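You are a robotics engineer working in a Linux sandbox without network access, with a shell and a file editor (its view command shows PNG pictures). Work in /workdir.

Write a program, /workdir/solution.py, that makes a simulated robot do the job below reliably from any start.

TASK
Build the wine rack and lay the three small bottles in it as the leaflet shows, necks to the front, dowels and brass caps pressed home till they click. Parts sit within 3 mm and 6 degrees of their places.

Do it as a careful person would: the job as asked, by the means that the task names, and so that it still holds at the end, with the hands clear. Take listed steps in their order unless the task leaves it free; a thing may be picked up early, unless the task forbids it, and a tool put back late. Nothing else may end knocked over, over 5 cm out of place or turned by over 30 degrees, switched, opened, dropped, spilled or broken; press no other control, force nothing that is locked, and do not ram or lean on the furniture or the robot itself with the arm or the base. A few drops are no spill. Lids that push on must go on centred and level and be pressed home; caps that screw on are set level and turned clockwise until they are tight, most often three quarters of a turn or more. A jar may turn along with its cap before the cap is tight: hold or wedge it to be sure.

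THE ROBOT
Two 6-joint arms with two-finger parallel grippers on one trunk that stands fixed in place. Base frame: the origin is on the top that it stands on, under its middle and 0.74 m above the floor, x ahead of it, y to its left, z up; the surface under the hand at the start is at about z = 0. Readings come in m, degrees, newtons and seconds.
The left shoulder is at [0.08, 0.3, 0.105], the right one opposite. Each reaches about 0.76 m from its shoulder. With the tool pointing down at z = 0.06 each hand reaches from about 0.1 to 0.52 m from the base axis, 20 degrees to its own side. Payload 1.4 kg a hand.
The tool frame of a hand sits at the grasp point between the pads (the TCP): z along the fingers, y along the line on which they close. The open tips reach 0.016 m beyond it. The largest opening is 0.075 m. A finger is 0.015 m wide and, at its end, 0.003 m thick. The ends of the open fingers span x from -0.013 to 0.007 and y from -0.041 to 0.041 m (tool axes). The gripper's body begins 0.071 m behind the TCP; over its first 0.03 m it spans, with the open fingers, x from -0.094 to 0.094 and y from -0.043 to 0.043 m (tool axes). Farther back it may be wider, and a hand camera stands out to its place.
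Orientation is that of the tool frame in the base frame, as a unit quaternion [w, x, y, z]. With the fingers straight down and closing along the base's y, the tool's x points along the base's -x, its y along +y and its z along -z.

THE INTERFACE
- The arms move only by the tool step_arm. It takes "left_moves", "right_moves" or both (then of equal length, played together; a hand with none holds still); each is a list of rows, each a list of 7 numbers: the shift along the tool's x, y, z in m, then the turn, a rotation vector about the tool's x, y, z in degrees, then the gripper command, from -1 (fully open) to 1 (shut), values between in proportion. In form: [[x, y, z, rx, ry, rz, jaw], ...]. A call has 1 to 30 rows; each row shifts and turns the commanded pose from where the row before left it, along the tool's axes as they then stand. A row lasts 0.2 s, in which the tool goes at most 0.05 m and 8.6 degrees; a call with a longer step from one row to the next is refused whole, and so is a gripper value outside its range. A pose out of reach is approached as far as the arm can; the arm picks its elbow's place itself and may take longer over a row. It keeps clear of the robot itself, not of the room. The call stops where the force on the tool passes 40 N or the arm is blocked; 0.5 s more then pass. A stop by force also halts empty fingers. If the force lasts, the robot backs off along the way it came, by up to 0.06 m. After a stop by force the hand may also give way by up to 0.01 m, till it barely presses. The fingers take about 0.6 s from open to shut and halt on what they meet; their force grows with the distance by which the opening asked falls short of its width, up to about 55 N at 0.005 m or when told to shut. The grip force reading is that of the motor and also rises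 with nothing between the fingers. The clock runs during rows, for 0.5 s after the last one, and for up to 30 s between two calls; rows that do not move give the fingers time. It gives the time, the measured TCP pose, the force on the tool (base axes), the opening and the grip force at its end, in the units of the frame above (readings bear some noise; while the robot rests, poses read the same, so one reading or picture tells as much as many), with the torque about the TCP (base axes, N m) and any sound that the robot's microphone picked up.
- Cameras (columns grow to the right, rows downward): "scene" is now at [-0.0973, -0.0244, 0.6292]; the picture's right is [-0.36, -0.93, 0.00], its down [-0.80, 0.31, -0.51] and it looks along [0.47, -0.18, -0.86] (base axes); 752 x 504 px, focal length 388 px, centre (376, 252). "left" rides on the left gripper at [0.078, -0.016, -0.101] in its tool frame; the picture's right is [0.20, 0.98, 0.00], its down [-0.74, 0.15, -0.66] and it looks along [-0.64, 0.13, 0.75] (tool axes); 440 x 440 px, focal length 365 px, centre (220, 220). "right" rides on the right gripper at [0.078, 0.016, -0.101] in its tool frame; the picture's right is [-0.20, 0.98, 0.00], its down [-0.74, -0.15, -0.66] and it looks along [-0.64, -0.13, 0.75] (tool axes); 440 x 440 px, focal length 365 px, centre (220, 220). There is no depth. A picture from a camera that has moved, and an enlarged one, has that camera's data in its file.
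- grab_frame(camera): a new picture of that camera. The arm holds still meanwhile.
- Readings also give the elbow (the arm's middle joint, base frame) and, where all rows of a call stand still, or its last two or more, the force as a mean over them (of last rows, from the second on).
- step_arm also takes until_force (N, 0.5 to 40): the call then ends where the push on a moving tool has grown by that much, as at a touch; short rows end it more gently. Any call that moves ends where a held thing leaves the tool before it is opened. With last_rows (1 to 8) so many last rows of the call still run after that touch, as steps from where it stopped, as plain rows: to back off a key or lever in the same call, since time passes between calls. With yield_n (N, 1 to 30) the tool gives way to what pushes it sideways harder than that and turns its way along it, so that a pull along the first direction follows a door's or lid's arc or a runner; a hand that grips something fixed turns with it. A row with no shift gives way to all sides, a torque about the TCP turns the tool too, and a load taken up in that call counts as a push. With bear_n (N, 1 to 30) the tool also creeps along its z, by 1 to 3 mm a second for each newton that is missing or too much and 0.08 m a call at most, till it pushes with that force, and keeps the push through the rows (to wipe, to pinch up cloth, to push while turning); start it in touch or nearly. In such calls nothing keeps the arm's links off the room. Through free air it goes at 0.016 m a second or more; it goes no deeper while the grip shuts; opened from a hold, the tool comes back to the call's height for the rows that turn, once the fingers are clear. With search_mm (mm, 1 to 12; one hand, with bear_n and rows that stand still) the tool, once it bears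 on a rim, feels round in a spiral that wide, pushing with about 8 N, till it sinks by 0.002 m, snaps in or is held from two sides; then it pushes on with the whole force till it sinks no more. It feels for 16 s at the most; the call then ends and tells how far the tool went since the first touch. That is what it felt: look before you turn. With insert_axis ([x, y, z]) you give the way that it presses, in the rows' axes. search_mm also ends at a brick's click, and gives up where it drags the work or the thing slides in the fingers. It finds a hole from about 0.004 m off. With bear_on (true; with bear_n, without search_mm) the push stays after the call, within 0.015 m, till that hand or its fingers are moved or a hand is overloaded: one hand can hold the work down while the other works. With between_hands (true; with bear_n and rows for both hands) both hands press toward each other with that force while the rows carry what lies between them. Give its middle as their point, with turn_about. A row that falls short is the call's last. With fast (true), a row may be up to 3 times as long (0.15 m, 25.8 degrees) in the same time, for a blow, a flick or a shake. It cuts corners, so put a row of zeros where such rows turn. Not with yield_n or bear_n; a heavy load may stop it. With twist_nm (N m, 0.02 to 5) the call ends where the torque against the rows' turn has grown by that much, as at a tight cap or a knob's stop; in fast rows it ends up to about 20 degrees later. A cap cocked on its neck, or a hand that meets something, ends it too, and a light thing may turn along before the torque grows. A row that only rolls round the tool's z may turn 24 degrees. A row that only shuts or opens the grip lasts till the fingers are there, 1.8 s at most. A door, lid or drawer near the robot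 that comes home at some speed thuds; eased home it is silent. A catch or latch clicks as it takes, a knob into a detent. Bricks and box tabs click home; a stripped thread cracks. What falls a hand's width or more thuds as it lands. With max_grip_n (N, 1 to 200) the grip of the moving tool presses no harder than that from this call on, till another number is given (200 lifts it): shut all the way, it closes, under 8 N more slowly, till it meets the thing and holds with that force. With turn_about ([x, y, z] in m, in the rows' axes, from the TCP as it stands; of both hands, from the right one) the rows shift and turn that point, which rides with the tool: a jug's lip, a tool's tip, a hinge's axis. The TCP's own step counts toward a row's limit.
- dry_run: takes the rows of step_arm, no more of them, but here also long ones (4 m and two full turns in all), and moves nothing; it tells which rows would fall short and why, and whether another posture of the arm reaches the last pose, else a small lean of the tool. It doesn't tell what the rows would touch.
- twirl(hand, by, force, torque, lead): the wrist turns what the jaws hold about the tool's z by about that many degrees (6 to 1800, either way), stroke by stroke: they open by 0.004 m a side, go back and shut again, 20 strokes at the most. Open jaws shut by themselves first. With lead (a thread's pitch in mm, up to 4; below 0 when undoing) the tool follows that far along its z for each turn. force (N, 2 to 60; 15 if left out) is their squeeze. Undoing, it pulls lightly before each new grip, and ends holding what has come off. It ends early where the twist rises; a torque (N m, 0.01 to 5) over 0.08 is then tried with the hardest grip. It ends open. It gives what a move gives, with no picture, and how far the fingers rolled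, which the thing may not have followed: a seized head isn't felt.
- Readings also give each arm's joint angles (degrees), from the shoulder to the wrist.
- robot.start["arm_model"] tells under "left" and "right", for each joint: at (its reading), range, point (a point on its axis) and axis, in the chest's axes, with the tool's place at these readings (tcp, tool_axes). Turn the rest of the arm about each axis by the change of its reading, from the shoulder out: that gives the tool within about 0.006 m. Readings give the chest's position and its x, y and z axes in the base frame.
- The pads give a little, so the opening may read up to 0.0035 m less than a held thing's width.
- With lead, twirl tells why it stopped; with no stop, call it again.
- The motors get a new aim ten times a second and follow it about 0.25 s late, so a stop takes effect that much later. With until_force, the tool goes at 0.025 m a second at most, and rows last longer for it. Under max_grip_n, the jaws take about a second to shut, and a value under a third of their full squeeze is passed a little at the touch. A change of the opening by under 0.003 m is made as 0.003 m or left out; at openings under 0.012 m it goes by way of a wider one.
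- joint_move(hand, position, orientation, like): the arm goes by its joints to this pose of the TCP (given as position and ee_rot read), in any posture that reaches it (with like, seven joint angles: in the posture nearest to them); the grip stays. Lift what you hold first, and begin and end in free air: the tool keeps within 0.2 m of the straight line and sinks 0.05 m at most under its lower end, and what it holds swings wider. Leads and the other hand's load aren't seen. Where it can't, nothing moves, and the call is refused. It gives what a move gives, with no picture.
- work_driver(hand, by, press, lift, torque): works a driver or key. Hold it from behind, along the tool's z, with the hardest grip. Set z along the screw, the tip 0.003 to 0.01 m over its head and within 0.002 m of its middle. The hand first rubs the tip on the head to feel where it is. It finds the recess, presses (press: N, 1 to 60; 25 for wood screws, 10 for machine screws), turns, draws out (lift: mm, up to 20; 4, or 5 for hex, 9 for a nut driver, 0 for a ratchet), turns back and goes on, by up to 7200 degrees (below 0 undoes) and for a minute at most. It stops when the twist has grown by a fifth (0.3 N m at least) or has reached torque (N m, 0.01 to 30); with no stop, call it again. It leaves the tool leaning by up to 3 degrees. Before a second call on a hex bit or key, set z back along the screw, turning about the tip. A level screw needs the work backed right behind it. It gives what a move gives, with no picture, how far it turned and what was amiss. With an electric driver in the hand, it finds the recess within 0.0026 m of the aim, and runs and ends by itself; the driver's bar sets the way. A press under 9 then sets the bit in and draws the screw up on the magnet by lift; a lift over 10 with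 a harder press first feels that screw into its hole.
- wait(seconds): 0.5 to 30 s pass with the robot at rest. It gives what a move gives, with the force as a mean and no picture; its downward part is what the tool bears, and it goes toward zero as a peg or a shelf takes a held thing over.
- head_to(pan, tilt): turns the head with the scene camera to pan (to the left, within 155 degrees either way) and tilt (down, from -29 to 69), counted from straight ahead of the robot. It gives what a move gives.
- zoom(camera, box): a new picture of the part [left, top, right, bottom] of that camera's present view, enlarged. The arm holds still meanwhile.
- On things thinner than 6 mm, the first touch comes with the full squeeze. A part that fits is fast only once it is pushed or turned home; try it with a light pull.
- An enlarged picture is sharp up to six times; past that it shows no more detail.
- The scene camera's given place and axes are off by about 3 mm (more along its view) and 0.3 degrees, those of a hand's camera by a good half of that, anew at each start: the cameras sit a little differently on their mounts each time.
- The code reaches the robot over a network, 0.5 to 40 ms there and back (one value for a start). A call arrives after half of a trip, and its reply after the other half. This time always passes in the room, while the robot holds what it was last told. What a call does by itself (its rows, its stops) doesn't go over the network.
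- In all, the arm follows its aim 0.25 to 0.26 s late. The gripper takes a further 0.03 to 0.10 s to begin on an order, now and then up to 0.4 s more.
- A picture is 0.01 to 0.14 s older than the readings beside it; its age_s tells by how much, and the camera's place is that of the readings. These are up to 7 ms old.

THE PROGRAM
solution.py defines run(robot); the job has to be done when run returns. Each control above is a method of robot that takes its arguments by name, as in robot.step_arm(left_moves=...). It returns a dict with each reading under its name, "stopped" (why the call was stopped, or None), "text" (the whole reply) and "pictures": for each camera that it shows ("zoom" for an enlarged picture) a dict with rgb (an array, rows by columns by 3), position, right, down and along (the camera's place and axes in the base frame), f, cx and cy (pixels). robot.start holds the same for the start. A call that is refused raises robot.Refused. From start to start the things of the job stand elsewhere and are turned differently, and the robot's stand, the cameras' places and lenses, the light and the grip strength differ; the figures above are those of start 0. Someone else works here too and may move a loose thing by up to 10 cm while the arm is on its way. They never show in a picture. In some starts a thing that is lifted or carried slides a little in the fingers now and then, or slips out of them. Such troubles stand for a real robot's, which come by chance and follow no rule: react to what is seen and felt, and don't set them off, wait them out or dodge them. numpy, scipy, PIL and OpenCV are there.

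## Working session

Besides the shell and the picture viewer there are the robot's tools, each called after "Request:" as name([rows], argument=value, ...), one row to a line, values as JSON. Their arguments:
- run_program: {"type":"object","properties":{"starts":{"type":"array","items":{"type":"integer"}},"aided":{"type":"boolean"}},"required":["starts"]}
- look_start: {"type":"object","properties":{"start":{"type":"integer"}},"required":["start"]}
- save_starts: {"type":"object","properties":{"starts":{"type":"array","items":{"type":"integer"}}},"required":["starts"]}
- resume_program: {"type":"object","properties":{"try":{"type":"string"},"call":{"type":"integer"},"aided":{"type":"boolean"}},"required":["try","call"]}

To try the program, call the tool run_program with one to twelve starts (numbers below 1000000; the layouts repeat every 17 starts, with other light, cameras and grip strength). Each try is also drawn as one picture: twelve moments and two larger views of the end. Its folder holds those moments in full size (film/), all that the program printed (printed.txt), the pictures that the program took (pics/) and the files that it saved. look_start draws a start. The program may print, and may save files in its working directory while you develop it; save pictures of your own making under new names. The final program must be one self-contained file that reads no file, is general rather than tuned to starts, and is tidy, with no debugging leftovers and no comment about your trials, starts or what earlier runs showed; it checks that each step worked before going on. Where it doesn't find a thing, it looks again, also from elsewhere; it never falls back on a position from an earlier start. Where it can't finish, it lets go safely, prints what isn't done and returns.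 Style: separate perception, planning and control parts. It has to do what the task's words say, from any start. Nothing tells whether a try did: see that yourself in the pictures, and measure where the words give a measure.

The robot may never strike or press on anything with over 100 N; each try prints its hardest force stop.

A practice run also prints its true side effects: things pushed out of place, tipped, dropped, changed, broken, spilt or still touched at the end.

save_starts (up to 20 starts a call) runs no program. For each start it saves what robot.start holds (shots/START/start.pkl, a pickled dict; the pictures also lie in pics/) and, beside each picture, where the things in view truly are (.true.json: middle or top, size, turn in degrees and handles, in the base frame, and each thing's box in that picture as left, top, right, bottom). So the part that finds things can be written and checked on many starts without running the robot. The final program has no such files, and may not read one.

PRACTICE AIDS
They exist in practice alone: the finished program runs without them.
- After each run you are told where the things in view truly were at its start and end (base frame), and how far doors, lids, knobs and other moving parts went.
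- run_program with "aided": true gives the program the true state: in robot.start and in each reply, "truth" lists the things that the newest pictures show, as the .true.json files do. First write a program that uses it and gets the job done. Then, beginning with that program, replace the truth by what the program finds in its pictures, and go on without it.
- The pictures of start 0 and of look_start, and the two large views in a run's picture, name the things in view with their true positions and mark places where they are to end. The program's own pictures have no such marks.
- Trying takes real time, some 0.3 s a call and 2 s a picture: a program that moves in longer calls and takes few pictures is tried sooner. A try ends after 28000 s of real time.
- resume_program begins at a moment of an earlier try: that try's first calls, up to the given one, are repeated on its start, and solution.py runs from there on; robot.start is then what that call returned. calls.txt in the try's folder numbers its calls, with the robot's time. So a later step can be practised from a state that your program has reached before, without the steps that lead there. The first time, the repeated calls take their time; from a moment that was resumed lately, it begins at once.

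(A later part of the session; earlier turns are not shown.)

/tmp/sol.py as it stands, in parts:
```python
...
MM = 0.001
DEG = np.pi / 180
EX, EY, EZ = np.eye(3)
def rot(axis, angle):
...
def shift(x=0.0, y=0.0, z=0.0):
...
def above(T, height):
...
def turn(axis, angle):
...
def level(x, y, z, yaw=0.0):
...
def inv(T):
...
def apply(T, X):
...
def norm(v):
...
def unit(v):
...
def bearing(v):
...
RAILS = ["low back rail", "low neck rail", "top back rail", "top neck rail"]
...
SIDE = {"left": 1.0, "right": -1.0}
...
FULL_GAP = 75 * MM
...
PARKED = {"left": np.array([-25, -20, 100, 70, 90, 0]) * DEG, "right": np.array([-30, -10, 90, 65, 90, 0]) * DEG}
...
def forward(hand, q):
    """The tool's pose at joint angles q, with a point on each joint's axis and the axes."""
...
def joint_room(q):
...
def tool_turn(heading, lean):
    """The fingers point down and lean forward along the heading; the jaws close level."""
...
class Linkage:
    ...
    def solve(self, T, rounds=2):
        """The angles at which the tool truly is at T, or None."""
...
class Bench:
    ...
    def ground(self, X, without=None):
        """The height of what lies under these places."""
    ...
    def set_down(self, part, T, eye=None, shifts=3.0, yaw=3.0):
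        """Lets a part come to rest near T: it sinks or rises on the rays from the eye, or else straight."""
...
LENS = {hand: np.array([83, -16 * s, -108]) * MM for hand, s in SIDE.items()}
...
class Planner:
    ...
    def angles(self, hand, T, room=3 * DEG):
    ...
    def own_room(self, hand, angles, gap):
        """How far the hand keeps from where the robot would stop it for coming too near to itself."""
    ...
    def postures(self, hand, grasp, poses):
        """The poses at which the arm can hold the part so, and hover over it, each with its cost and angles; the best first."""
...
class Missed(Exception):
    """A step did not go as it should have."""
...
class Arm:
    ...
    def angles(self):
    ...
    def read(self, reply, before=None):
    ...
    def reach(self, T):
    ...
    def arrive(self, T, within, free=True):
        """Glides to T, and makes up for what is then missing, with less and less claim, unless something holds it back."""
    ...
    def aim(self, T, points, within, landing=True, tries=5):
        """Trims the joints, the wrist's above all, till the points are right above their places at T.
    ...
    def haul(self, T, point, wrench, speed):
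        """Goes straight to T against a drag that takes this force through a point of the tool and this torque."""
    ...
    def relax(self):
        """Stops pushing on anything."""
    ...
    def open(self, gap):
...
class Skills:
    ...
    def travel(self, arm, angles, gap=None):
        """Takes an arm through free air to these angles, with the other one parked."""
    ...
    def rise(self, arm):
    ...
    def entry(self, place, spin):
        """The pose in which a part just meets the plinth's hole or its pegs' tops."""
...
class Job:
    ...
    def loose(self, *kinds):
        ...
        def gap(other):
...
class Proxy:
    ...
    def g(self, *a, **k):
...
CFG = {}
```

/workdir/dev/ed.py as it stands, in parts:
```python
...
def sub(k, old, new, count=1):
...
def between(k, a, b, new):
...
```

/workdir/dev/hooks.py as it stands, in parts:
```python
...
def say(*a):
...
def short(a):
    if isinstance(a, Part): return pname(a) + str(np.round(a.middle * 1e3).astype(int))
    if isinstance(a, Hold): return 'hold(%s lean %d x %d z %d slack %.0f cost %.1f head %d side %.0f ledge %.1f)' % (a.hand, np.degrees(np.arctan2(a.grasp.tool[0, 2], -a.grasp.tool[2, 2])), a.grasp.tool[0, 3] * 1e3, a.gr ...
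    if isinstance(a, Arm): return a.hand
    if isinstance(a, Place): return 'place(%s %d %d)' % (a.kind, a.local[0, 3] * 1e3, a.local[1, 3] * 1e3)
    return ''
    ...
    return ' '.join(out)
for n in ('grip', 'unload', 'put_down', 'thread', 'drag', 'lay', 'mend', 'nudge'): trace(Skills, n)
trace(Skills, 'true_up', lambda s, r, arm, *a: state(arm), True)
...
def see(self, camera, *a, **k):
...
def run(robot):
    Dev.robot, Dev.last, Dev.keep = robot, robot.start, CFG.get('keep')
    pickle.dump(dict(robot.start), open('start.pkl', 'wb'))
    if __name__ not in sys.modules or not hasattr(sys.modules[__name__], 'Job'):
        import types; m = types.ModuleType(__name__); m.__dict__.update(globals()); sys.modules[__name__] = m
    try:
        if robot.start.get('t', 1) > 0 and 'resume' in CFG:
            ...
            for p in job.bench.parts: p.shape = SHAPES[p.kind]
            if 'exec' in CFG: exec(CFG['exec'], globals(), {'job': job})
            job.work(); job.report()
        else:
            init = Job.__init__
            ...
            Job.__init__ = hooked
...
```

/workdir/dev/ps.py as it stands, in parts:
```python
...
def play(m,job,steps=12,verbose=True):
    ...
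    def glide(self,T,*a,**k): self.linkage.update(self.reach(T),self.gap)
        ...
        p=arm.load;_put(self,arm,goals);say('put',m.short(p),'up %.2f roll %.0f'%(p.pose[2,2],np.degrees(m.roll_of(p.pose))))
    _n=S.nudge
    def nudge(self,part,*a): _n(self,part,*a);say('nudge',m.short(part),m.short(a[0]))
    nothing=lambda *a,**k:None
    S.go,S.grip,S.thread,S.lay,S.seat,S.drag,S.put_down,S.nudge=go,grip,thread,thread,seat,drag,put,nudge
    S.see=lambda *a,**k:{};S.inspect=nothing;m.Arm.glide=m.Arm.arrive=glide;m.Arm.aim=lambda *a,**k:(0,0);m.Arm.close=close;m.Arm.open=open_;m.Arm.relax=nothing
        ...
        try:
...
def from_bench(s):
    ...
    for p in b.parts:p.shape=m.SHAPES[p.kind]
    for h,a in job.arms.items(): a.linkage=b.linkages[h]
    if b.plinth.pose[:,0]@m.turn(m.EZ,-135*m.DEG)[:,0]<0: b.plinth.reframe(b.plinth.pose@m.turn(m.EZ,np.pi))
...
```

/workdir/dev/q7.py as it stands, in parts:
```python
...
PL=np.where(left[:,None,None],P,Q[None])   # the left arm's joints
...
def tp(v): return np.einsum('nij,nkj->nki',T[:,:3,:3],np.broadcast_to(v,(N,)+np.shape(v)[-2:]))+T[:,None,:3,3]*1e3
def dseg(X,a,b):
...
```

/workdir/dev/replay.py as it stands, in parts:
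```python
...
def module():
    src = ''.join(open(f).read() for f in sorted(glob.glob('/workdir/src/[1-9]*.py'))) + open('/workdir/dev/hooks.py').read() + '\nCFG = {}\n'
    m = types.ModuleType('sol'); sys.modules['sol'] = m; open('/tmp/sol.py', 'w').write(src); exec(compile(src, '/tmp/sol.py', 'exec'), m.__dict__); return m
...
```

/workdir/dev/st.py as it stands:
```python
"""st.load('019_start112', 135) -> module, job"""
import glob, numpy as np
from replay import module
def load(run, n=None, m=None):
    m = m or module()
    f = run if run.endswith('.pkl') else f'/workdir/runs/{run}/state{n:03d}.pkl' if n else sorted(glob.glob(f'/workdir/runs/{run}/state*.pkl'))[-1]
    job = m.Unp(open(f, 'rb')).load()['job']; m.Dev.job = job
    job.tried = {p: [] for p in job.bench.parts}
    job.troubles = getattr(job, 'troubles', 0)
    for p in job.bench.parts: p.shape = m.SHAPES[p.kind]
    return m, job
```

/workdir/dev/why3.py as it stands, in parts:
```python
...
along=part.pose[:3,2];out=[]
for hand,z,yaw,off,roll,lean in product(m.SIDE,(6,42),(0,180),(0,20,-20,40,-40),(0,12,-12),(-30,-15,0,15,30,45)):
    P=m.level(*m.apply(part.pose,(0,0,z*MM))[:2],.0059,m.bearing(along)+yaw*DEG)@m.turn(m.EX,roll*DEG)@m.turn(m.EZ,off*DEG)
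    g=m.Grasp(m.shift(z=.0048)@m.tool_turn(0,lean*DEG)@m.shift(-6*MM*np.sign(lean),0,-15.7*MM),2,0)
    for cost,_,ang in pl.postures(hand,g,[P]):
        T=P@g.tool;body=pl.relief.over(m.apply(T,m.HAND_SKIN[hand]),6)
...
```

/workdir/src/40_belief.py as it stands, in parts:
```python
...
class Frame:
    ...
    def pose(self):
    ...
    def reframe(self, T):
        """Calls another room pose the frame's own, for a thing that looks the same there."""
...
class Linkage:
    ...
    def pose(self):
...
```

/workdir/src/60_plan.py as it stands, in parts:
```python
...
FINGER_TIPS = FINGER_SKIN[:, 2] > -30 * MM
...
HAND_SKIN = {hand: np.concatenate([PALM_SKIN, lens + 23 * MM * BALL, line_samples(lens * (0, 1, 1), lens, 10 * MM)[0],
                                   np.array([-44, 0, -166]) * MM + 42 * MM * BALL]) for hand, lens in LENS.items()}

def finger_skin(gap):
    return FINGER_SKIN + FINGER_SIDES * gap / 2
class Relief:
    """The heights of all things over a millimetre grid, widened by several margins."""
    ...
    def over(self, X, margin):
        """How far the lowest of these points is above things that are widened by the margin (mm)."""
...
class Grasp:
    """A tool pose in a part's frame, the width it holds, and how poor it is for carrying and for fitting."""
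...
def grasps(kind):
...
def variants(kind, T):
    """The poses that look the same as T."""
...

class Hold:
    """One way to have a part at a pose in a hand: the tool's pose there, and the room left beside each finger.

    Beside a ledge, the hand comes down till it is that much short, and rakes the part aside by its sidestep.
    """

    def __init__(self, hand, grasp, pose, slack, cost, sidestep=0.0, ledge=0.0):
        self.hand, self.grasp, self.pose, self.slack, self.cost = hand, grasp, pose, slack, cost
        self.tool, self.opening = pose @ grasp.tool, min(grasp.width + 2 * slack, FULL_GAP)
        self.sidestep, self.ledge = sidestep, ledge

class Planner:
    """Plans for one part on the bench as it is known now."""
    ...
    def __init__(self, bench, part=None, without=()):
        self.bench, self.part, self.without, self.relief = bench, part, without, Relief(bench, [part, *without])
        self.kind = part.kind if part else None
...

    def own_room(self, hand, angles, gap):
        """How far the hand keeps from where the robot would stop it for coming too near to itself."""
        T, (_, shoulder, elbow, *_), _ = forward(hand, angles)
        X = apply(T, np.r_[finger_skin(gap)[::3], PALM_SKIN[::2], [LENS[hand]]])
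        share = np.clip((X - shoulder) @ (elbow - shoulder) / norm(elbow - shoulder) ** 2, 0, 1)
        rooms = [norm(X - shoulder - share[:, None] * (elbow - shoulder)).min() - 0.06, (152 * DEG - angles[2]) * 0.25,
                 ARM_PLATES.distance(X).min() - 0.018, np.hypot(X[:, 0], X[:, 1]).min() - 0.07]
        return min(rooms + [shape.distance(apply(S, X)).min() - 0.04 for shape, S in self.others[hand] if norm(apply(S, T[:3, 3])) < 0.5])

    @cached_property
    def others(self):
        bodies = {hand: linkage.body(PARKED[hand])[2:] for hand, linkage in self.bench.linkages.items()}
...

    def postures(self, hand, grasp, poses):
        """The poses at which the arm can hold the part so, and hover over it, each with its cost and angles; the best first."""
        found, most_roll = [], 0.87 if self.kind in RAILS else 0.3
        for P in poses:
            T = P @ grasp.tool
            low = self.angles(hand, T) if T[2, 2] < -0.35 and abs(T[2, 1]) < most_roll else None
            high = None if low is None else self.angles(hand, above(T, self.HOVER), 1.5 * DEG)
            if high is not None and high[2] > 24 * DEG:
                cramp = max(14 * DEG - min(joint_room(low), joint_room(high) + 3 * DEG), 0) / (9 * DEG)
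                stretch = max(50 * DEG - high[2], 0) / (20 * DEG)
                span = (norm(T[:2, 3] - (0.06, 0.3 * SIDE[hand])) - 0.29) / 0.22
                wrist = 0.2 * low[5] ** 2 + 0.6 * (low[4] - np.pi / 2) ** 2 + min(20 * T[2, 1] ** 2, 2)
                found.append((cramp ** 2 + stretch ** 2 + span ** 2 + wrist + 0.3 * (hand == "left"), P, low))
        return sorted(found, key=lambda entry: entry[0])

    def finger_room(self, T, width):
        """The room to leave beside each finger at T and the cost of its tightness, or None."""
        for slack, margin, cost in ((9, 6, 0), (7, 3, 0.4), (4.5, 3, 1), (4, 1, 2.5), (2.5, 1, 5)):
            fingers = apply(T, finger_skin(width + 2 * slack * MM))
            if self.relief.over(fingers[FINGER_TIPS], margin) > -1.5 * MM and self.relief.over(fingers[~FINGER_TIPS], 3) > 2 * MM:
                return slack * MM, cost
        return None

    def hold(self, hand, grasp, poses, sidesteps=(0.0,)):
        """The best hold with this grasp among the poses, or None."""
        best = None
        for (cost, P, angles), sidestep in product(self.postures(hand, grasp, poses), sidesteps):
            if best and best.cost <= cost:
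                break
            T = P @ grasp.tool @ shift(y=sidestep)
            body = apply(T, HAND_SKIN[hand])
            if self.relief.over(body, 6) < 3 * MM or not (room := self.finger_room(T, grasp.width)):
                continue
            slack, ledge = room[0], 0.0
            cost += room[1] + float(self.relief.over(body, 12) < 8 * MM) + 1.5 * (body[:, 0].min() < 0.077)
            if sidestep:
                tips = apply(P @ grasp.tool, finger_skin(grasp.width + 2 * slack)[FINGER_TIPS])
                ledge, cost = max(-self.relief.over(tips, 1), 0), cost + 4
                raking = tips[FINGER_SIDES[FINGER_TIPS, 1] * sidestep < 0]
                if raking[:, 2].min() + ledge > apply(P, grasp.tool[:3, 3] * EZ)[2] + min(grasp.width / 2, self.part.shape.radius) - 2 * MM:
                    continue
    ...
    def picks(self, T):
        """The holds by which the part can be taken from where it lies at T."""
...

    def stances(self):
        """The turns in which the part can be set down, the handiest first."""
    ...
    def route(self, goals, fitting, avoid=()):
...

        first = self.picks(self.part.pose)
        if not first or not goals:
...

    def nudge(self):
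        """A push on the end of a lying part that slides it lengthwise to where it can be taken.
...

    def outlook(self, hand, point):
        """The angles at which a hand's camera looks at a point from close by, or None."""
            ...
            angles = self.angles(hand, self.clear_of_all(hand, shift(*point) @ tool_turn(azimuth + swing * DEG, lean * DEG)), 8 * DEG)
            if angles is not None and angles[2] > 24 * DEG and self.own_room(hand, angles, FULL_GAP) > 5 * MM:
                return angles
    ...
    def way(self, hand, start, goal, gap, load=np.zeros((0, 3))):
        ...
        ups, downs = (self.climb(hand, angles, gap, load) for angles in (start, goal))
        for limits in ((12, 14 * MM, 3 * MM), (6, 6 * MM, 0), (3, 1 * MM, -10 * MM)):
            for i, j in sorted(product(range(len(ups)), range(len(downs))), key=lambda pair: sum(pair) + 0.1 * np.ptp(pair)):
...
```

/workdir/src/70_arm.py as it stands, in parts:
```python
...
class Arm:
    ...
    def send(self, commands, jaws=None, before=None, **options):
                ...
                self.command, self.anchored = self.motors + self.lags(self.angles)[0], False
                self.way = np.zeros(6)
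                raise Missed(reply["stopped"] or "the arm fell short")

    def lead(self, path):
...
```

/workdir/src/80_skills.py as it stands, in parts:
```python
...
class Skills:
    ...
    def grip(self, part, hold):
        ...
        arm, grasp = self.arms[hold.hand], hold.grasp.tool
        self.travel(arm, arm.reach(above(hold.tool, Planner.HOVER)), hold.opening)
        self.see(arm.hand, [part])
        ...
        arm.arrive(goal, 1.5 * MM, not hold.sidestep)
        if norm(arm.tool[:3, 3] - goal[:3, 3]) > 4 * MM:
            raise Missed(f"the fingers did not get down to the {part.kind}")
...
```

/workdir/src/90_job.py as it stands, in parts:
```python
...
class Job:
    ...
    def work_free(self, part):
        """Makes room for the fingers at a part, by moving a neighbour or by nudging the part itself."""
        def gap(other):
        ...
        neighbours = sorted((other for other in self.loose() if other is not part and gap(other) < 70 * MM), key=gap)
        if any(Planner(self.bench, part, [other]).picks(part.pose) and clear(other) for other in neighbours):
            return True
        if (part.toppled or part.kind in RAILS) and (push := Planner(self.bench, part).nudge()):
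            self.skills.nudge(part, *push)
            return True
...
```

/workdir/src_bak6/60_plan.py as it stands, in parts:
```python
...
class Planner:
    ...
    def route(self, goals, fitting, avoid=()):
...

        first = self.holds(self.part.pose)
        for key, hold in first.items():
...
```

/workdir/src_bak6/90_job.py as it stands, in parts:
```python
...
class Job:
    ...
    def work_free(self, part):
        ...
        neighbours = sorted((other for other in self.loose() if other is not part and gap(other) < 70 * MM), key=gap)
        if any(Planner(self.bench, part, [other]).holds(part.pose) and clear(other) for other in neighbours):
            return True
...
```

```bash
cd /workdir/dev && cat > q8.py <<'E'
import sys
exec(open('q7.py').read().split("spec=dict")[0])
spec=dict(t_x=(0,10),t_y=(1,8),t_z=(14,10),t_r=(11,8), m_x=(-8,15),m_y=(2,10),m_z=(-19,15),m_r=(22,10), u_x0=(-75,25),u_x1=(-5,15),u_y=(10,10),u_z=(-48,12),u_r=(21,10),
 p_x0=(-85,25),p_x1=(-5,25),p_y=(float(sys.argv[1]),20),p_z=(-80,15),p_r=(65-float(sys.argv[1]),20), c_x=(80,12),c_y=(18,10),c_z=(-120,15),c_r=(28,10), o_r=(31,10),
 b_y=(75,20),b_z=(20,15),b_r=(38,12), sh_r=(40,15),up_r=(39,12), tr_r=(14,15),tr_x=(-10,10),ft_r=(55,15),ft_z=(15,25),ft_x=(0,15))
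names=list(spec);x0=np.array([spec[k][0] for k in names],float);sd=np.array([spec[k][1] for k in names],float)
def terms(x):
    p=type('p',(),dict(zip(names,x)));g=G/2
    S=[];R=[]
    for s in (1,-1):
        t=np.array([p.t_x,s*p.t_y,p.t_z]);m=np.array([p.m_x,s*p.m_y,p.m_z])
        V=np.array([t,m,*np.linspace((p.u_x0,s*p.u_y,p.u_z),(p.u_x1,s*p.u_y,p.u_z),3)])
        S.append(V[None]+s*g[:,None,None]*EY);R+=[p.t_r,p.m_r]+[p.u_r]*3
    V=np.array([(a,b,p.p_z) for a in np.linspace(p.p_x0,p.p_x1,3) for b in (-p.p_y,p.p_y)]+[(-44,0,z) for z in (-120,-166)]);R+=[p.p_r]*6+[p.o_r]*2
    S.append(np.broadcast_to(V,(N,)+V.shape));S.append(np.c_[np.full(N,p.c_x),np.where(left,-p.c_y,p.c_y),np.full(N,p.c_z)][:,None]);R+=[p.c_r]
    X=tp(np.concatenate(S,1));R=np.array(R)
    o=dict(plate=dseg(X,np.array([60,300-p.b_y,p.b_z]),np.array([60,300+p.b_y,p.b_z]))-p.b_r,sh=dseg(X,np.array([60,300,50.]),PL[:,1])-p.sh_r,
      up=dseg(X,PL[:,1],PL[:,2])-p.up_r,rup=dseg(X,P[:,1],P[:,2])-p.up_r,trunk=np.hypot(X[...,0]-p.tr_x,X[...,1])-p.tr_r,foot=dseg(X,np.array([p.ft_x,0,-50]),np.array([p.ft_x,0,p.ft_z]))-p.ft_r)
    return np.stack([v-R for v in o.values()],1),list(o)
exec('def loss'+open('q7.py').read().split("def loss")[1])
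E
(python q8.py 30 > /tmp/a.txt & python q8.py 52 > /tmp/b.txt; wait); cat /tmp/a.txt /tmp/b.txt
```

```text
1393 15
t_x -5 t_y -2 t_z 3 t_r 21 m_x -2 m_y 7 m_z -30 m_r 20 u_x0 -79 u_x1 -3 u_y 11 u_z -53 u_r 21 p_x0 -104 p_x1 -12 p_y 43 p_z -113 p_r 20 c_x 88 c_y 17 c_z -113 c_r 23 o_r 31 b_y 67 b_z 38 b_r 38 sh_r 41 up_r 35 tr_r 11 tr_x -30 ft_r 42 ft_z 55 ft_x -4
err 47 1378 {'plate': 230, 'sh': 136, 'up': 76, 'rup': 1, 'trunk': 33, 'foot': 86}
 missed [0. 0. 0. 0. 0. 0. 1. 1. 1. 1. 1. 1. 2. 2. 2. 3. 3. 3. 3. 4. 4. 5. 6. 8. 8.] 
 false [-18. -12. -10.  -7.  -6.  -5.  -4.  -4.  -3.  -3.  -3.  -2.  -1.  -1.  -1.  -1.  -0.  -0.  -0.  -0.  -0.  -0.]
right [77. 21. 99. 63. 94. 56.] [105.  19.  40.] True trunk 18 8
right [110.  -2. 127.  66. 131. 107.] [ 59. -72.  51.] True foot 4 8
right [83. 27. 92. 17. 81. -9.] [108. 219.  74.] False plate 0 -18
right [ 92.  18. 109.   1. 114.  18.] [ 94. 189.  76.] False plate 0 -12
left [ 52.   8. 134.  72.  82.  12.] [ 88. 208.  37.] False plate 0 -7
left [ 21.   6. 135.  70.  87.   4.] [135. 259.  33.] False up 18 -6
left [ 99. -26. 136.  72.  93. -58.] [ 84. 169.  78.] False plate 5 -10
1393 15
t_x -5 t_y -2 t_z 2 t_r 21 m_x -2 m_y 8 m_z -30 m_r 19 u_x0 -79 u_x1 -3 u_y 11 u_z -53 u_r 20 p_x0 -105 p_x1 -11 p_y 44 p_z -113 p_r 18 c_x 88 c_y 17 c_z -113 c_r 22 o_r 31 b_y 67 b_z 38 b_r 39 sh_r 42 up_r 35 tr_r 12 tr_x -30 ft_r 42 ft_z 55 ft_x -4
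err 46 1378 {'plate': 231, 'sh': 136, 'up': 75, 'rup': 1, 'trunk': 32, 'foot': 86}
 missed [0. 0. 0. 0. 0. 0. 1. 1. 1. 1. 1. 1. 2. 2. 2. 3. 3. 3. 4. 4. 4. 5. 5. 8. 8.] 
 false [-18. -12. -10.  -7.  -6.  -5.  -5.  -4.  -3.  -3.  -3.  -2.  -2.  -1.  -1.  -1.  -0.  -0.  -0.  -0.  -0.]
right [77. 21. 99. 63. 94. 56.] [105.  19.  40.] True trunk 18 8
right [110.  -2. 127.  66. 131. 107.] [ 59. -72.  51.] True foot 4 8
right [83. 27. 92. 17. 81. -9.] [108. 219.  74.] False plate 0 -18
right [ 92.  18. 109.   1. 114.  18.] [ 94. 189.  76.] False plate 0 -12
left [ 52.   8. 134.  72.  82.  12.] [ 88. 208.  37.] False plate 0 -7
left [ 21.   6. 135.  70.  87.   4.] [135. 259.  33.] False up 18 -6
left [ 99. -26. 136.  72.  93. -58.] [ 84. 169.  78.] False plate 5 -10
```

```bash
cd /workdir/dev && cat ed.py
python - <<'E'
from ed import *
between(60,'    def own_room(self','    def postures(self','''    def own_room(self, hand, angles, gap):
        """How far the hand keeps from where the robot would stop it, or has stopped it, for coming too near to itself."""
        T, (_, shoulder, elbow, *_), _ = forward(hand, angles)
        balls = np.r_[FINGER_BALLS + (0, gap / 2, 0, 0), PALM_BALLS]
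        balls = np.r_[balls, balls * (1, -1, 1, 1), [(*LENS[hand], 25 * MM)]]
        X = apply(T, balls[:, :3])
        rooms = [(rod_distance(X, *rod) - balls[:, 3]).min() for rod in [*fixed_rods(hand), (shoulder, elbow, 35 * MM), shoulder_rod(shoulder)]]
        rooms += [norm(X - apply(S, balls[:, :3])).max() - 30 * MM for S in self.bench.linkages[hand].barred]
        return min(*rooms, (155 * DEG - angles[2]) * 0.25)

''')
sub(60,'''def finger_skin(gap):''','''# The robot keeps these balls on a hand (x, y, z, radius) off these rods (two ends, radius)
FINGER_BALLS = np.array([(-5, -2, 3, 21), (-2, 7, -30, 20), (-79, 11, -53, 21), (-41, 11, -53, 21), (-3, 11, -53, 21)]) * MM
PALM_BALLS = np.array([(-104, 43, -113, 20), (-58, 43, -113, 20), (-12, 43, -113, 20), (-44, 0, -120, 31), (-44, 0, -166, 31)]) * MM


def shoulder_rod(shoulder):
    return np.array([0.06, 0.3 * np.sign(shoulder[1]), 0.05]), shoulder, 41 * MM


@cache
def fixed_rods(hand):
    """The trunk, the arms' feet and the other arm as it is parked."""
    other = next(side for side in SIDE if side != hand)
    T, joints, _ = forward(other, PARKED[other])
    rods = [((-10, 0, 0), (-10, 0, 900), 25), ((-4, 0, 0), (-4, 0, 55), 42), *(((60, y - 67, 38), (60, y + 67, 38), 38) for y in (300, -300))]
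    return [*([np.multiply(v, MM) for v in rod] for rod in rods), shoulder_rod(joints[1]), (*joints[1:3], 35 * MM),
            (*joints[2:4], 50 * MM), (joints[3], T[:3, 3], 0.11)]


def rod_distance(X, a, b, radius):
    share = np.clip((X - a) @ (b - a) / norm(b - a) ** 2, 0, 1)
    return norm(X - a - share[:, None] * (b - a)) - radius


def finger_skin(gap):''')
E
grep -n -B3 -A22 "class Linkage" ../src/40_belief.py
```

```text
import glob
def path(k): return glob.glob(f'/workdir/src/{k}_*.py')[0] if str(k).isdigit() else k
def sub(k, old, new, count=1):
    p=path(k);s=open(p).read(); assert s.count(old)==count,(p,old[:80],s.count(old)); open(p,'w').write(s.replace(old,new))
def between(k, a, b, new):
    p=path(k);s=open(p).read();i=s.index(a);j=s.index(b,i+1) if b else len(s);open(p,'w').write(s[:i]+new+s[j:])
102-        return self.kind not in BOTTLES and self.pose[2, 2] < 0.995
103-
104-
105:class Linkage:
106-    """Where an arm's tool truly is at given angles: joint offsets, sag, a shifted base and a rest that varies with posture."""
107-    REST = spread(0.5, 0.15)
108-
109-    def __init__(self, belief, hand):
110-        self.belief, self.hand, self.angles = belief, hand, None
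111-        self.offsets = belief.add(np.eye(6) * (1.5 * DEG) ** 2)
112-        self.sag = belief.add(np.diag(np.array([0, 0.04, 0.06, 0.25, 0.4, 0]) * DEG) ** 2, np.array([0, 0.04, 0.07, 0.45, 1.0, 0]) * DEG)
113-        self.base, self.rest = belief.add(spread(5, 0.7)), belief.add(self.REST)
114-        self.fingers = [Part(belief, "finger", FINGERS[side], self, cov=None) for side in (1, -1)]
115-
116-    def linear(self, x, angles=None):
117-        angles = self.angles if angles is None else angles
118-        torques, B = weight_torques(self.hand, angles), twist(x[self.base])
119-        T, points, axes = forward(self.hand, angles + x[self.offsets] + x[self.sag] * torques)
120-        T = B @ T @ twist(x[self.rest])
121-        J = np.zeros((6, len(x)))
122-        J[:, self.offsets] = adjoint(B) @ np.c_[np.cross(points, axes), axes].T
123-        J[:, self.sag] = J[:, self.offsets] * torques
124-        J[:, self.base], J[:, self.rest] = adjoint(B), adjoint(T)
125-        return T, J
126-
127-    @property
```

```bash
cd /workdir/dev && python - <<'E'
from ed import *
sub(40,"self.belief, self.hand, self.angles = belief, hand, None","self.belief, self.hand, self.angles, self.barred = belief, hand, None, []")
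sub(70,'''                self.way = np.zeros(6)
                raise Missed(''','''                self.way = np.zeros(6)
                self.linkage.barred += [self.reading] * ("would meet" in reply["text"])
                raise Missed(''')
between(60,'class Hold:','class Planner','''class Hold:
    """One way to have a part at a pose in a hand: the tool's pose there, and the room left beside each finger."""

    def __init__(self, hand, grasp, pose, slack, cost):
        self.hand, self.grasp, self.pose, self.slack, self.cost = hand, grasp, pose, slack, cost
        self.tool, self.opening = pose @ grasp.tool, min(grasp.width + 2 * slack, FULL_GAP)


''')
between(60,'    def postures(self','    def stances(self','''    def postures(self, hand, grasp, poses):
        """The poses at which the arm can hold the part so, each with its cost and the angles there and over it; the best first."""
        found = []
        for P in poses:
            T = P @ grasp.tool
            low = self.angles(hand, T) if T[2, 2] < -0.35 and abs(T[2, 1]) < (0.87 if self.kind in RAILS else 0.42) else None
            high = None if low is None else self.angles(hand, above(T, self.HOVER), 1.5 * DEG)
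            if high is not None and high[2] > 24 * DEG:
                cramp = max(14 * DEG - min(joint_room(low), joint_room(high) + 3 * DEG), 0) / (9 * DEG)
                stretch = max(50 * DEG - high[2], 0) / (20 * DEG)
                span = (norm(T[:2, 3] - (0.06, 0.3 * SIDE[hand])) - 0.29) / 0.22
                wrist = 0.2 * low[5] ** 2 + 0.6 * (low[4] - np.pi / 2) ** 2 + min(20 * T[2, 1] ** 2, 2)
                found.append((cramp ** 2 + stretch ** 2 + span ** 2 + wrist + 0.3 * (hand == "left"), P, low, high))
        return sorted(found, key=lambda entry: entry[0])

    def finger_room(self, T, width):
        """The room to leave beside each finger at T and the cost of its tightness, or None."""
        for slack, margin, cost in ((9, 6, 0), (7, 3, 0.4), (4.5, 3, 1), (4, 1, 2.5), (2.5, 1, 5)):
            fingers = apply(T, finger_skin(width + 2 * slack * MM))
            if self.relief.over(fingers[FINGER_TIPS], margin) > -1.5 * MM and self.relief.over(fingers[~FINGER_TIPS], 3) > 2 * MM:
                return slack * MM, cost
        return None

    def hold(self, hand, grasp, poses):
        """The best hold with this grasp among the poses, or None."""
        best = None
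        for cost, P, low, high in self.postures(hand, grasp, poses):
            if best and best.cost <= cost:
                break
            body = apply(P @ grasp.tool, HAND_SKIN[hand])
            if self.relief.over(body, 6) < 3 * MM or not (fingers := self.finger_room(P @ grasp.tool, grasp.width)):
                continue
            cost += fingers[1] + float(self.relief.over(body, 12) < 8 * MM)
            if not best or cost < best.cost:
                room = min(self.own_room(hand, angles, grasp.width + 2 * fingers[0]) for angles in np.linspace(low, high, 3))
                cost += (max(18 * MM - room, 0) / (8 * MM)) ** 2
                if room > 0 and (not best or cost < best.cost):
                    best = Hold(hand, grasp, P, fingers[0], cost)
        return best

    def holds(self, T):
        """The best hold of the part at T for each hand and grasp that has one."""
        poses = variants(self.kind, T)
        found = {key: self.hold(*key, poses) for key in product(SIDE, grasps(self.kind))}
        return {key: hold for key, hold in found.items() if hold}

''')
sub(60,"first = self.picks(self.part.pose)","first = self.holds(self.part.pose)")
sub(90,"[other]).picks(part.pose)","[other]).holds(part.pose)")
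between(60,'    def nudge(self','    def outlook(self','''    def perches(self):
        """Holds with the fingertips a little apart on the back of the lying part, at spots where it bears on the ground."""
        skin, along = apply(self.part.pose, self.part.shape.skin), self.part.pose[:3, 0 if self.kind in RAILS else 2]
        for station in (skin @ along).min() + np.ptp(skin @ along) * np.array([0.13, 0.5, 0.87]):
            ring = skin[np.abs(skin @ along - station) < 4 * MM]
            middle, radius = (ring.min(0) + ring.max(0)) / 2, np.ptp(ring[:, 2]) / 2
            if middle[2] - radius > skin[:, 2].min() + 1.5 * MM:
                continue
            for hand, lean, skew in product(SIDE, (-30, -15, 0, 15, 30, 45), (0, -20, 20)):
                tool = shift(z=0.83 * radius) @ tool_turn(skew * DEG, lean * DEG) @ shift(-6 * MM * np.sign(lean), 0, -15.7 * MM)
                poses = [level(*middle, bearing(along) + yaw) @ turn(EX, roll * DEG) for yaw in (0, np.pi) for roll in (0, -12, 12, -20, 20)]
                if hold := self.hold(hand, Grasp(tool, 1.1 * radius / MM, abs(skew) / 20 + abs(lean) / 45), poses):
                    yield hold

    def slide(self):
        """A perch and the shift by which it can slide the lying part over level ground to where it can be taken, or None."""
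        core, perches, found = apply(self.part.pose, self.part.shape.core), list(self.perches()), []
        floor = apply(self.part.pose, self.part.shape.skin)[:, 2].min()
        for length, swing in product((20 * MM, 45 * MM, 75 * MM), np.arange(0, 360, 45) * DEG) if perches else ():
            way = length * rot(EZ, swing) @ unit(perches[0].pose[:3, 0])
            passed = np.concatenate([core + share * way for share in np.linspace(0.2, 1, 5)])
            if self.relief.over(passed, 1) < MM or np.abs(self.bench.ground(core + way, self.part) - floor).max() > 3 * MM:
                continue
            if holds := self.holds(shift(*way) @ self.part.pose):
                cost = min(hold.cost + hold.grasp.cost for hold in holds.values()) + 25 * length
                ends = [(start, self.hold(start.hand, start.grasp, [shift(*way) @ start.pose])) for start in perches]
                found += [(cost + start.cost + start.grasp.cost + end.cost, start, way) for start, end in ends if end]
        return min(found, key=lambda entry: entry[0])[1:] if found else None

''')
sub(60,"self.own_room(hand, angles, FULL_GAP) > 5 * MM","self.own_room(hand, angles, FULL_GAP) > 12 * MM")
sub(60,"(12, 14 * MM, 3 * MM), (6, 6 * MM, 0), (3, 1 * MM, -10 * MM)","(12, 14 * MM, 14 * MM), (6, 6 * MM, 8 * MM), (3, 1 * MM, -2 * MM)")
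sub(60,"self.bench, self.part, self.without, self.relief = bench, part, without, Relief(bench, [part, *without])","self.bench, self.part, self.relief = bench, part, Relief(bench, [part, *without])")
between(80,'    def nudge(self','        if norm(arm.tool[:3, 3] - goal','''    def approach(self, part, hold, opening, closely):
        """Brings the open fingers over a part, looks, and lines them up if room is tight; gives the tool's pose for the hold."""
        arm, tips, local = self.arms[hold.hand], np.array([(0, 0, 15 * MM)]), inv(part.pose) @ hold.tool
        self.travel(arm, arm.reach(above(hold.tool, Planner.HOVER)), opening)
        self.see(arm.hand, [part])
        if closely:
            clear = max(apply(part.pose, part.shape.skin)[:, 2].max() + 6 * MM - apply(part.pose @ local, tips)[0, 2], 10 * MM)
            arm.glide(above(part.pose @ local, min(clear, Planner.HOVER)))
            self.see(arm.hand, [part])
            arm.aim(part.pose @ local, tips, 1 * MM, False, 3)
        return part.pose @ local

    def slide(self, part, perch, way):
        """Presses the fingertips on a lying part's back and draws it over the ground."""
        arm, start = self.arms[perch.hand], self.approach(part, perch, perch.grasp.width, True)
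        arm.arrive(above(start, 1 * MM), 1 * MM)
        before = arm.tool
        arm.haul(shift(*way) @ start, 15 * MM * EZ, np.r_[2 * unit(way) - 4 * EZ, 0, 0, 0], 0.03)
        arm.relax()
        self.bench.set_down(part, shift(*(arm.tool - before)[:2, 3]) @ part.pose, shifts=4, yaw=4)
        self.rise(arm)
        self.see(arm.hand, [part])

    def grip(self, part, hold):
        """Closes a hand on a part."""
        part.reframe(hold.pose)
        arm, grasp = self.arms[hold.hand], hold.grasp.tool
        goal = self.approach(part, hold, hold.opening, hold.slack < 6 * MM)
        arm.arrive(goal, 1.5 * MM)
''')
sub(90,'''        if (part.toppled or part.kind in RAILS) and (push := Planner(self.bench, part).nudge()):
            self.skills.nudge(part, *push)''','''        if (part.toppled or part.kind in RAILS) and (plan := Planner(self.bench, part).slide()):
            self.skills.slide(part, *plan)''')
sub(90,"by nudging the part itself","by sliding the part itself")
sub('/workdir/dev/hooks.py',"cost %.1f head %d side %.0f ledge %.1f)'","cost %.1f head %d roll %d)'")
sub('/workdir/dev/hooks.py',"a.sidestep * 1e3, a.ledge * 1e3)","np.degrees(a.tool[2, 1]))")
sub('/workdir/dev/hooks.py',"'mend', 'nudge')","'mend', 'slide')")
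sub('/workdir/dev/hooks.py',"            if 'exec' in CFG","            for l in job.bench.linkages.values(): l.barred = getattr(l, 'barred', [])\n            if 'exec' in CFG")
sub('/workdir/dev/st.py',"    return m, job","    for l in job.bench.linkages.values(): l.barred = getattr(l, 'barred', [])\n    return m, job")
between('/workdir/dev/ps.py',"    _n=S.nudge","    nothing=",'''    def slide(self,part,perch,way):
        arm=self.arms[perch.hand];self.approach(part,perch,perch.grasp.width,False);say('slide',m.short(part),m.short(perch),way*1e3,'room %.0f'%(1e3*m.Planner(b).own_room(perch.hand,arm.reach(perch.tool),perch.grasp.width)))
        glide(arm,m.shift(*way)@m.above(perch.tool,.045));b.set_down(part,m.shift(*way)@part.pose)
''')
sub('/workdir/dev/ps.py',"S.put_down,S.nudge=go,grip,thread,thread,seat,drag,put,nudge","S.put_down,S.slide=go,grip,thread,thread,seat,drag,put,slide")
sub('/workdir/dev/ps.py',"    for h,a in job.arms.items(): a.linkage=b.linkages[h]","    for h,a in job.arms.items(): a.linkage=b.linkages[h];a.linkage.barred=[]")
E
grep -n "others\|cached_property" ../src/60_plan.py; grep -n "def reframe" -A8 ../src/40_belief.py; time python ps.py 023_start141 118 6; time python ps.py 023_start148 112 4
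```

```text
77:    def reframe(self, T):
78-        """Calls another room pose the frame's own, for a thing that looks the same there."""
79-        change, cov = inv(self.pose) @ T, self.belief.cov
80-        self.local, self.belief.mean[self.block] = self.offset @ change, 0
81-        cov[self.block] = adjoint(inv(change)) @ cov[self.block]
82-        cov[:, self.block] = cov[:, self.block] @ adjoint(inv(change)).T
83-
84-
85-class Part(Frame):
   grip post3[126 202  41] hold(left lean 14 x 0 z 45 slack 9 cost 1.6 head -15 roll 0) room 14
   put post3[345 335  41] up 1.00 roll 0
   slide dowel3[132 238   6] hold(left lean -28 x 2 z 21 slack 7 cost 8.4 head -62 roll 18) [ -1.7 -75.    0. ] room 2
   grip dowel3[130 163   6] hold(left lean -90 x 11 z 24 slack 7 cost 5.8 head -1 roll 0) room 4
   put dowel3[195 -40  22] up -0.00 roll 90
   grip dowel3[195 -40  22] hold(right lean -46 x 10 z 38 slack 9 cost 0.1 head 45 roll 0) room 21
   put dowel3[315 -55  40] up 1.00 roll 0
   grip dowel3[315 -55  40] hold(right lean 14 x 0 z 37 slack 9 cost 0.9 head 44 roll 0) room 154
   fit place(dowel 95 -60)
   grip low_back[265 178  19] hold(left lean 29 x 0 z 19 slack 7 cost 1.1 head -89 roll 0) room 72
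   fit place(low back rail 0 60)
   grip dowel2[ 97 145   6] hold(right lean 110 x -11 z 38 slack 5 cost 2.9 head 73 roll 11) room 12
   put dowel2[270 -85  22] up 0.00 roll -76
   grip dowel2[270 -85  22] hold(right lean -40 x 9 z 24 slack 9 cost 1.3 head 0 roll 0) room 65
   put dowel2[ 225 -130   40] up 1.00 roll 0
   grip dowel2[ 225 -130   40] hold(left lean 14 x 0 z 37 slack 9 cost 0.9 head -75 roll 0) room 92
   fit place(dowel 95 60)
   grip low_back[271 123  19] hold(right lean 10 x 0 z 19 slack 9 cost 2.1 head 89 roll 0) room 74
   fit place(low back rail 0 60)
real	0m14.758s
user	0m14.555s
sys	0m0.210s

real	0m10.065s
user	0m10.100s
sys	0m0.116s
```

```bash
cd /workdir/dev && sed -i 's/(6,42),(0,180),(0,20,-20,40,-40),(0,12,-12),(-30,-15,0,15,30,45)/(5,),(0,180),(0,20,-20,40,-40),(0,12,-12,24,-24),(-45,-30,-15,0,15,30,45)/; s/for cost,_,ang in/for cost,_,ang,_ in/' why3.py && python why3.py 023_start141 178; python - <<'E'
import st,numpy as np
np.set_printoptions(precision=1,suppress=True)
for r,n in (('023_start141',178),('023_start148',133),('022_start131',None),('022_start123',None),('022_start119',None)):
    m,job=st.load(r,n);b=job.bench
    for h,(x,y,hd,ln) in (('left',(.132,.216,-60,-20)),('right',(.132,.216,80,40))):
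        T=m.shift(x,y,.025)@m.tool_turn(hd*m.DEG,ln*m.DEG);q=b.linkages[h].solve(T,0)
        print(r,h,(m.forward(h,q)[0]-T)[:3,3]*1e3,end='   ')
    print()
E
```

```text
25 left 5 0 -40 24 15 3.3 33 None [ 32. -13. 142.  67.  95.  82.]
24 left 5 0 -20 24 15 4.0 37 None [ 32. -11. 142.  71.  95. 101.]
23 left 5 0 -40 24 0 3.2 7 None [ 19.  -7. 143.  65.  85.  69.]
22 left 5 0 -20 24 0 3.5 34 None [ 17. -11. 145.  68.  86.  88.]
21 left 5 0 -40 24 30 3.7 36 None [ 49. -13. 141.  70. 104.  98.]
19 left 5 0 -20 24 -15 3.4 9 None [  4.  -5. 147.  66.  77.  75.]
17 left 5 180 -20 -24 -15 3.2 24 (0.0025, 5) [ 58.  -4. 137.  67.  84. -54.]
17 left 5 180 -20 -24 0 3.2 40 None [ 46. -10. 140.  66.  75. -64.]
17 left 5 180 -40 -24 -15 3.2 38 None [ 62. -12. 142.  66.  85. -70.]
17 left 5 0 -40 24 45 5.1 30 None [ 65.  -8. 139.  74. 112. 115.]
17 left 5 180 -20 -24 -30 3.2 6 (0.0025, 5) [ 69.   7. 133.  69.  91. -45.]
17 left 5 0 -40 12 15 2.0 47 None [ 40. -26. 147.  66.  99.  92.]
16 left 5 180 -20 -24 15 3.5 40 None [ 32. -13. 142.  67.  65. -77.]
16 left 5 180 -40 -24 0 3.5 40 None [ 47. -14. 142.  68.  74. -83.]
  24 left 5 0 -20 24 15 4.0 37 None [ 32. -11. 142.  71.  95. 101.]
  22 left 5 0 -20 24 0 3.5 34 None [ 17. -11. 145.  68.  86.  88.]
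  19 left 5 0 -20 24 -15 3.4 9 None [  4.  -5. 147.  66.  77.  75.]
  17 left 5 180 -20 -24 -15 3.2 24 (0.0025, 5) [ 58.  -4. 137.  67.  84. -54.]
  17 left 5 180 -20 -24 0 3.2 40 None [ 46. -10. 140.  66.  75. -64.]
  17 left 5 180 -20 -24 -30 3.2 6 (0.0025, 5) [ 69.   7. 133.  69.  91. -45.]
  16 left 5 180 -20 -24 15 3.5 40 None [ 32. -13. 142.  67.  65. -77.]
  16 left 5 0 -20 12 15 3.2 44 (0.004, 2.5) [ 40. -24. 146.  70.  98. 111.]
    12 right 5 0 0 24 30 3.2 31 (0.0025, 5) [75. 45. 68. 36. 63. -5.]
    12 left 5 180 0 -24 30 3.5 31 (0.0025, 5) [ 16. -18. 148.  65.  57. -70.]
    8 right 5 0 0 12 45 2.0 22 (0.0045000000000000005, 1) [78. 30. 97.  4. 75. -3.]
    8 left 5 180 0 -12 -15 1.9 20 (0.0045000000000000005, 1) [ 61.  -5. 138.  64.  89. -29.]
    5 left 5 0 0 24 0 4.1 8 None [ 18. -15. 146.  71.  85. 108.]
023_start141 left [-6.8 -9.  -3.7]   023_start141 right [-9.  14.9 15.9]   
023_start148 left [-12.3 -12.6  -4.4]   023_start148 right [-5.5  1.8 -0.5]   
022_start131 left [ -8.3 -13.4  -4.8]   022_start131 right [ 0.4  0.2 -0.5]   
022_start123 left [ 4.4 -3.4  0.5]   022_start123 right [-6.3  3.1  3.7]   
022_start119 left [-7.6 -2.1 -2.6]   022_start119 right [  2.5 -10.8 -14.2]   
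```

```bash
cd /workdir/dev && python - <<'E'
from ed import *
sub(60,'''                if hold := self.hold(hand, Grasp(tool, 1.1 * radius / MM, abs(skew) / 20 + abs(lean) / 45), poses):
''','''                if hold := self.hold(hand, Grasp(tool, 0, abs(skew) / 20 + abs(lean) / 45), poses):
                    hold.opening = 1.1 * radius
''')
sub(60,"(0, -12, 12, -20, 20)","(0, -11, 11, -22, 22)")
sub(60,"[0.13, 0.5, 0.87]","[0.11, 0.5, 0.89]")
sub(80,"self.approach(part, perch, perch.grasp.width, True)","self.approach(part, perch, True)")
sub(80,"def approach(self, part, hold, opening, closely):","def approach(self, part, hold, closely):")
sub(80,"Planner.HOVER)), opening)","Planner.HOVER)), hold.opening)")
sub(80,"self.approach(part, hold, hold.opening, hold.slack","self.approach(part, hold, hold.slack")
sub('/workdir/dev/ps.py',"self.approach(part,perch,perch.grasp.width,False)","self.approach(part,perch,False)")
E
time python ps.py 023_start141 118 4; cat > /tmp/p.py <<'E'
import st,numpy as np
m,job=st.load('023_start141',178);b=job.bench
part=[p for p in job.loose('dowel') if p.toppled][0];pl=m.Planner(b,part)
for h in sorted(pl.perches(),key=lambda h:h.cost+h.grasp.cost)[:8]: print(m.short(h),h.grasp.cost,h.pose[:3,3]*1e3,pl.own_room(h.hand,pl.angles(h.hand,h.tool),h.opening))
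E
PYTHONPATH=. python /tmp/p.py
```

```text
   grip post3[126 202  41] hold(left lean 14 x 0 z 45 slack 9 cost 1.6 head -15 roll 0) room 14
   put post3[345 335  41] up 1.00 roll 0
   slide dowel3[132 238   6] hold(left lean 0 x 0 z 20 slack 5 cost 3.6 head -110 roll -10) [ -1.7 -75.    0. ] room 15
   grip dowel3[130 163   6] hold(left lean -90 x 11 z 24 slack 7 cost 5.8 head -1 roll 0) room 4
   put dowel3[195 -40  22] up 0.00 roll -90
   grip dowel3[195 -40  22] hold(right lean -46 x 10 z 38 slack 9 cost 0.1 head 44 roll 0) room 21
   put dowel3[315 -55  40] up 1.00 roll 0
real	0m13.426s
user	0m13.182s
sys	0m0.198s
Traceback (most recent call last):
  File "/tmp/p.py", line 1, in <module>
    import st,numpy as np
  File "/workdir/dev/st.py", line 3, in <module>
    from replay import module
  File "/workdir/dev/replay.py", line 3, in <module>
    import numpy as np, cv2
ModuleNotFoundError: No module named 'cv2'
```

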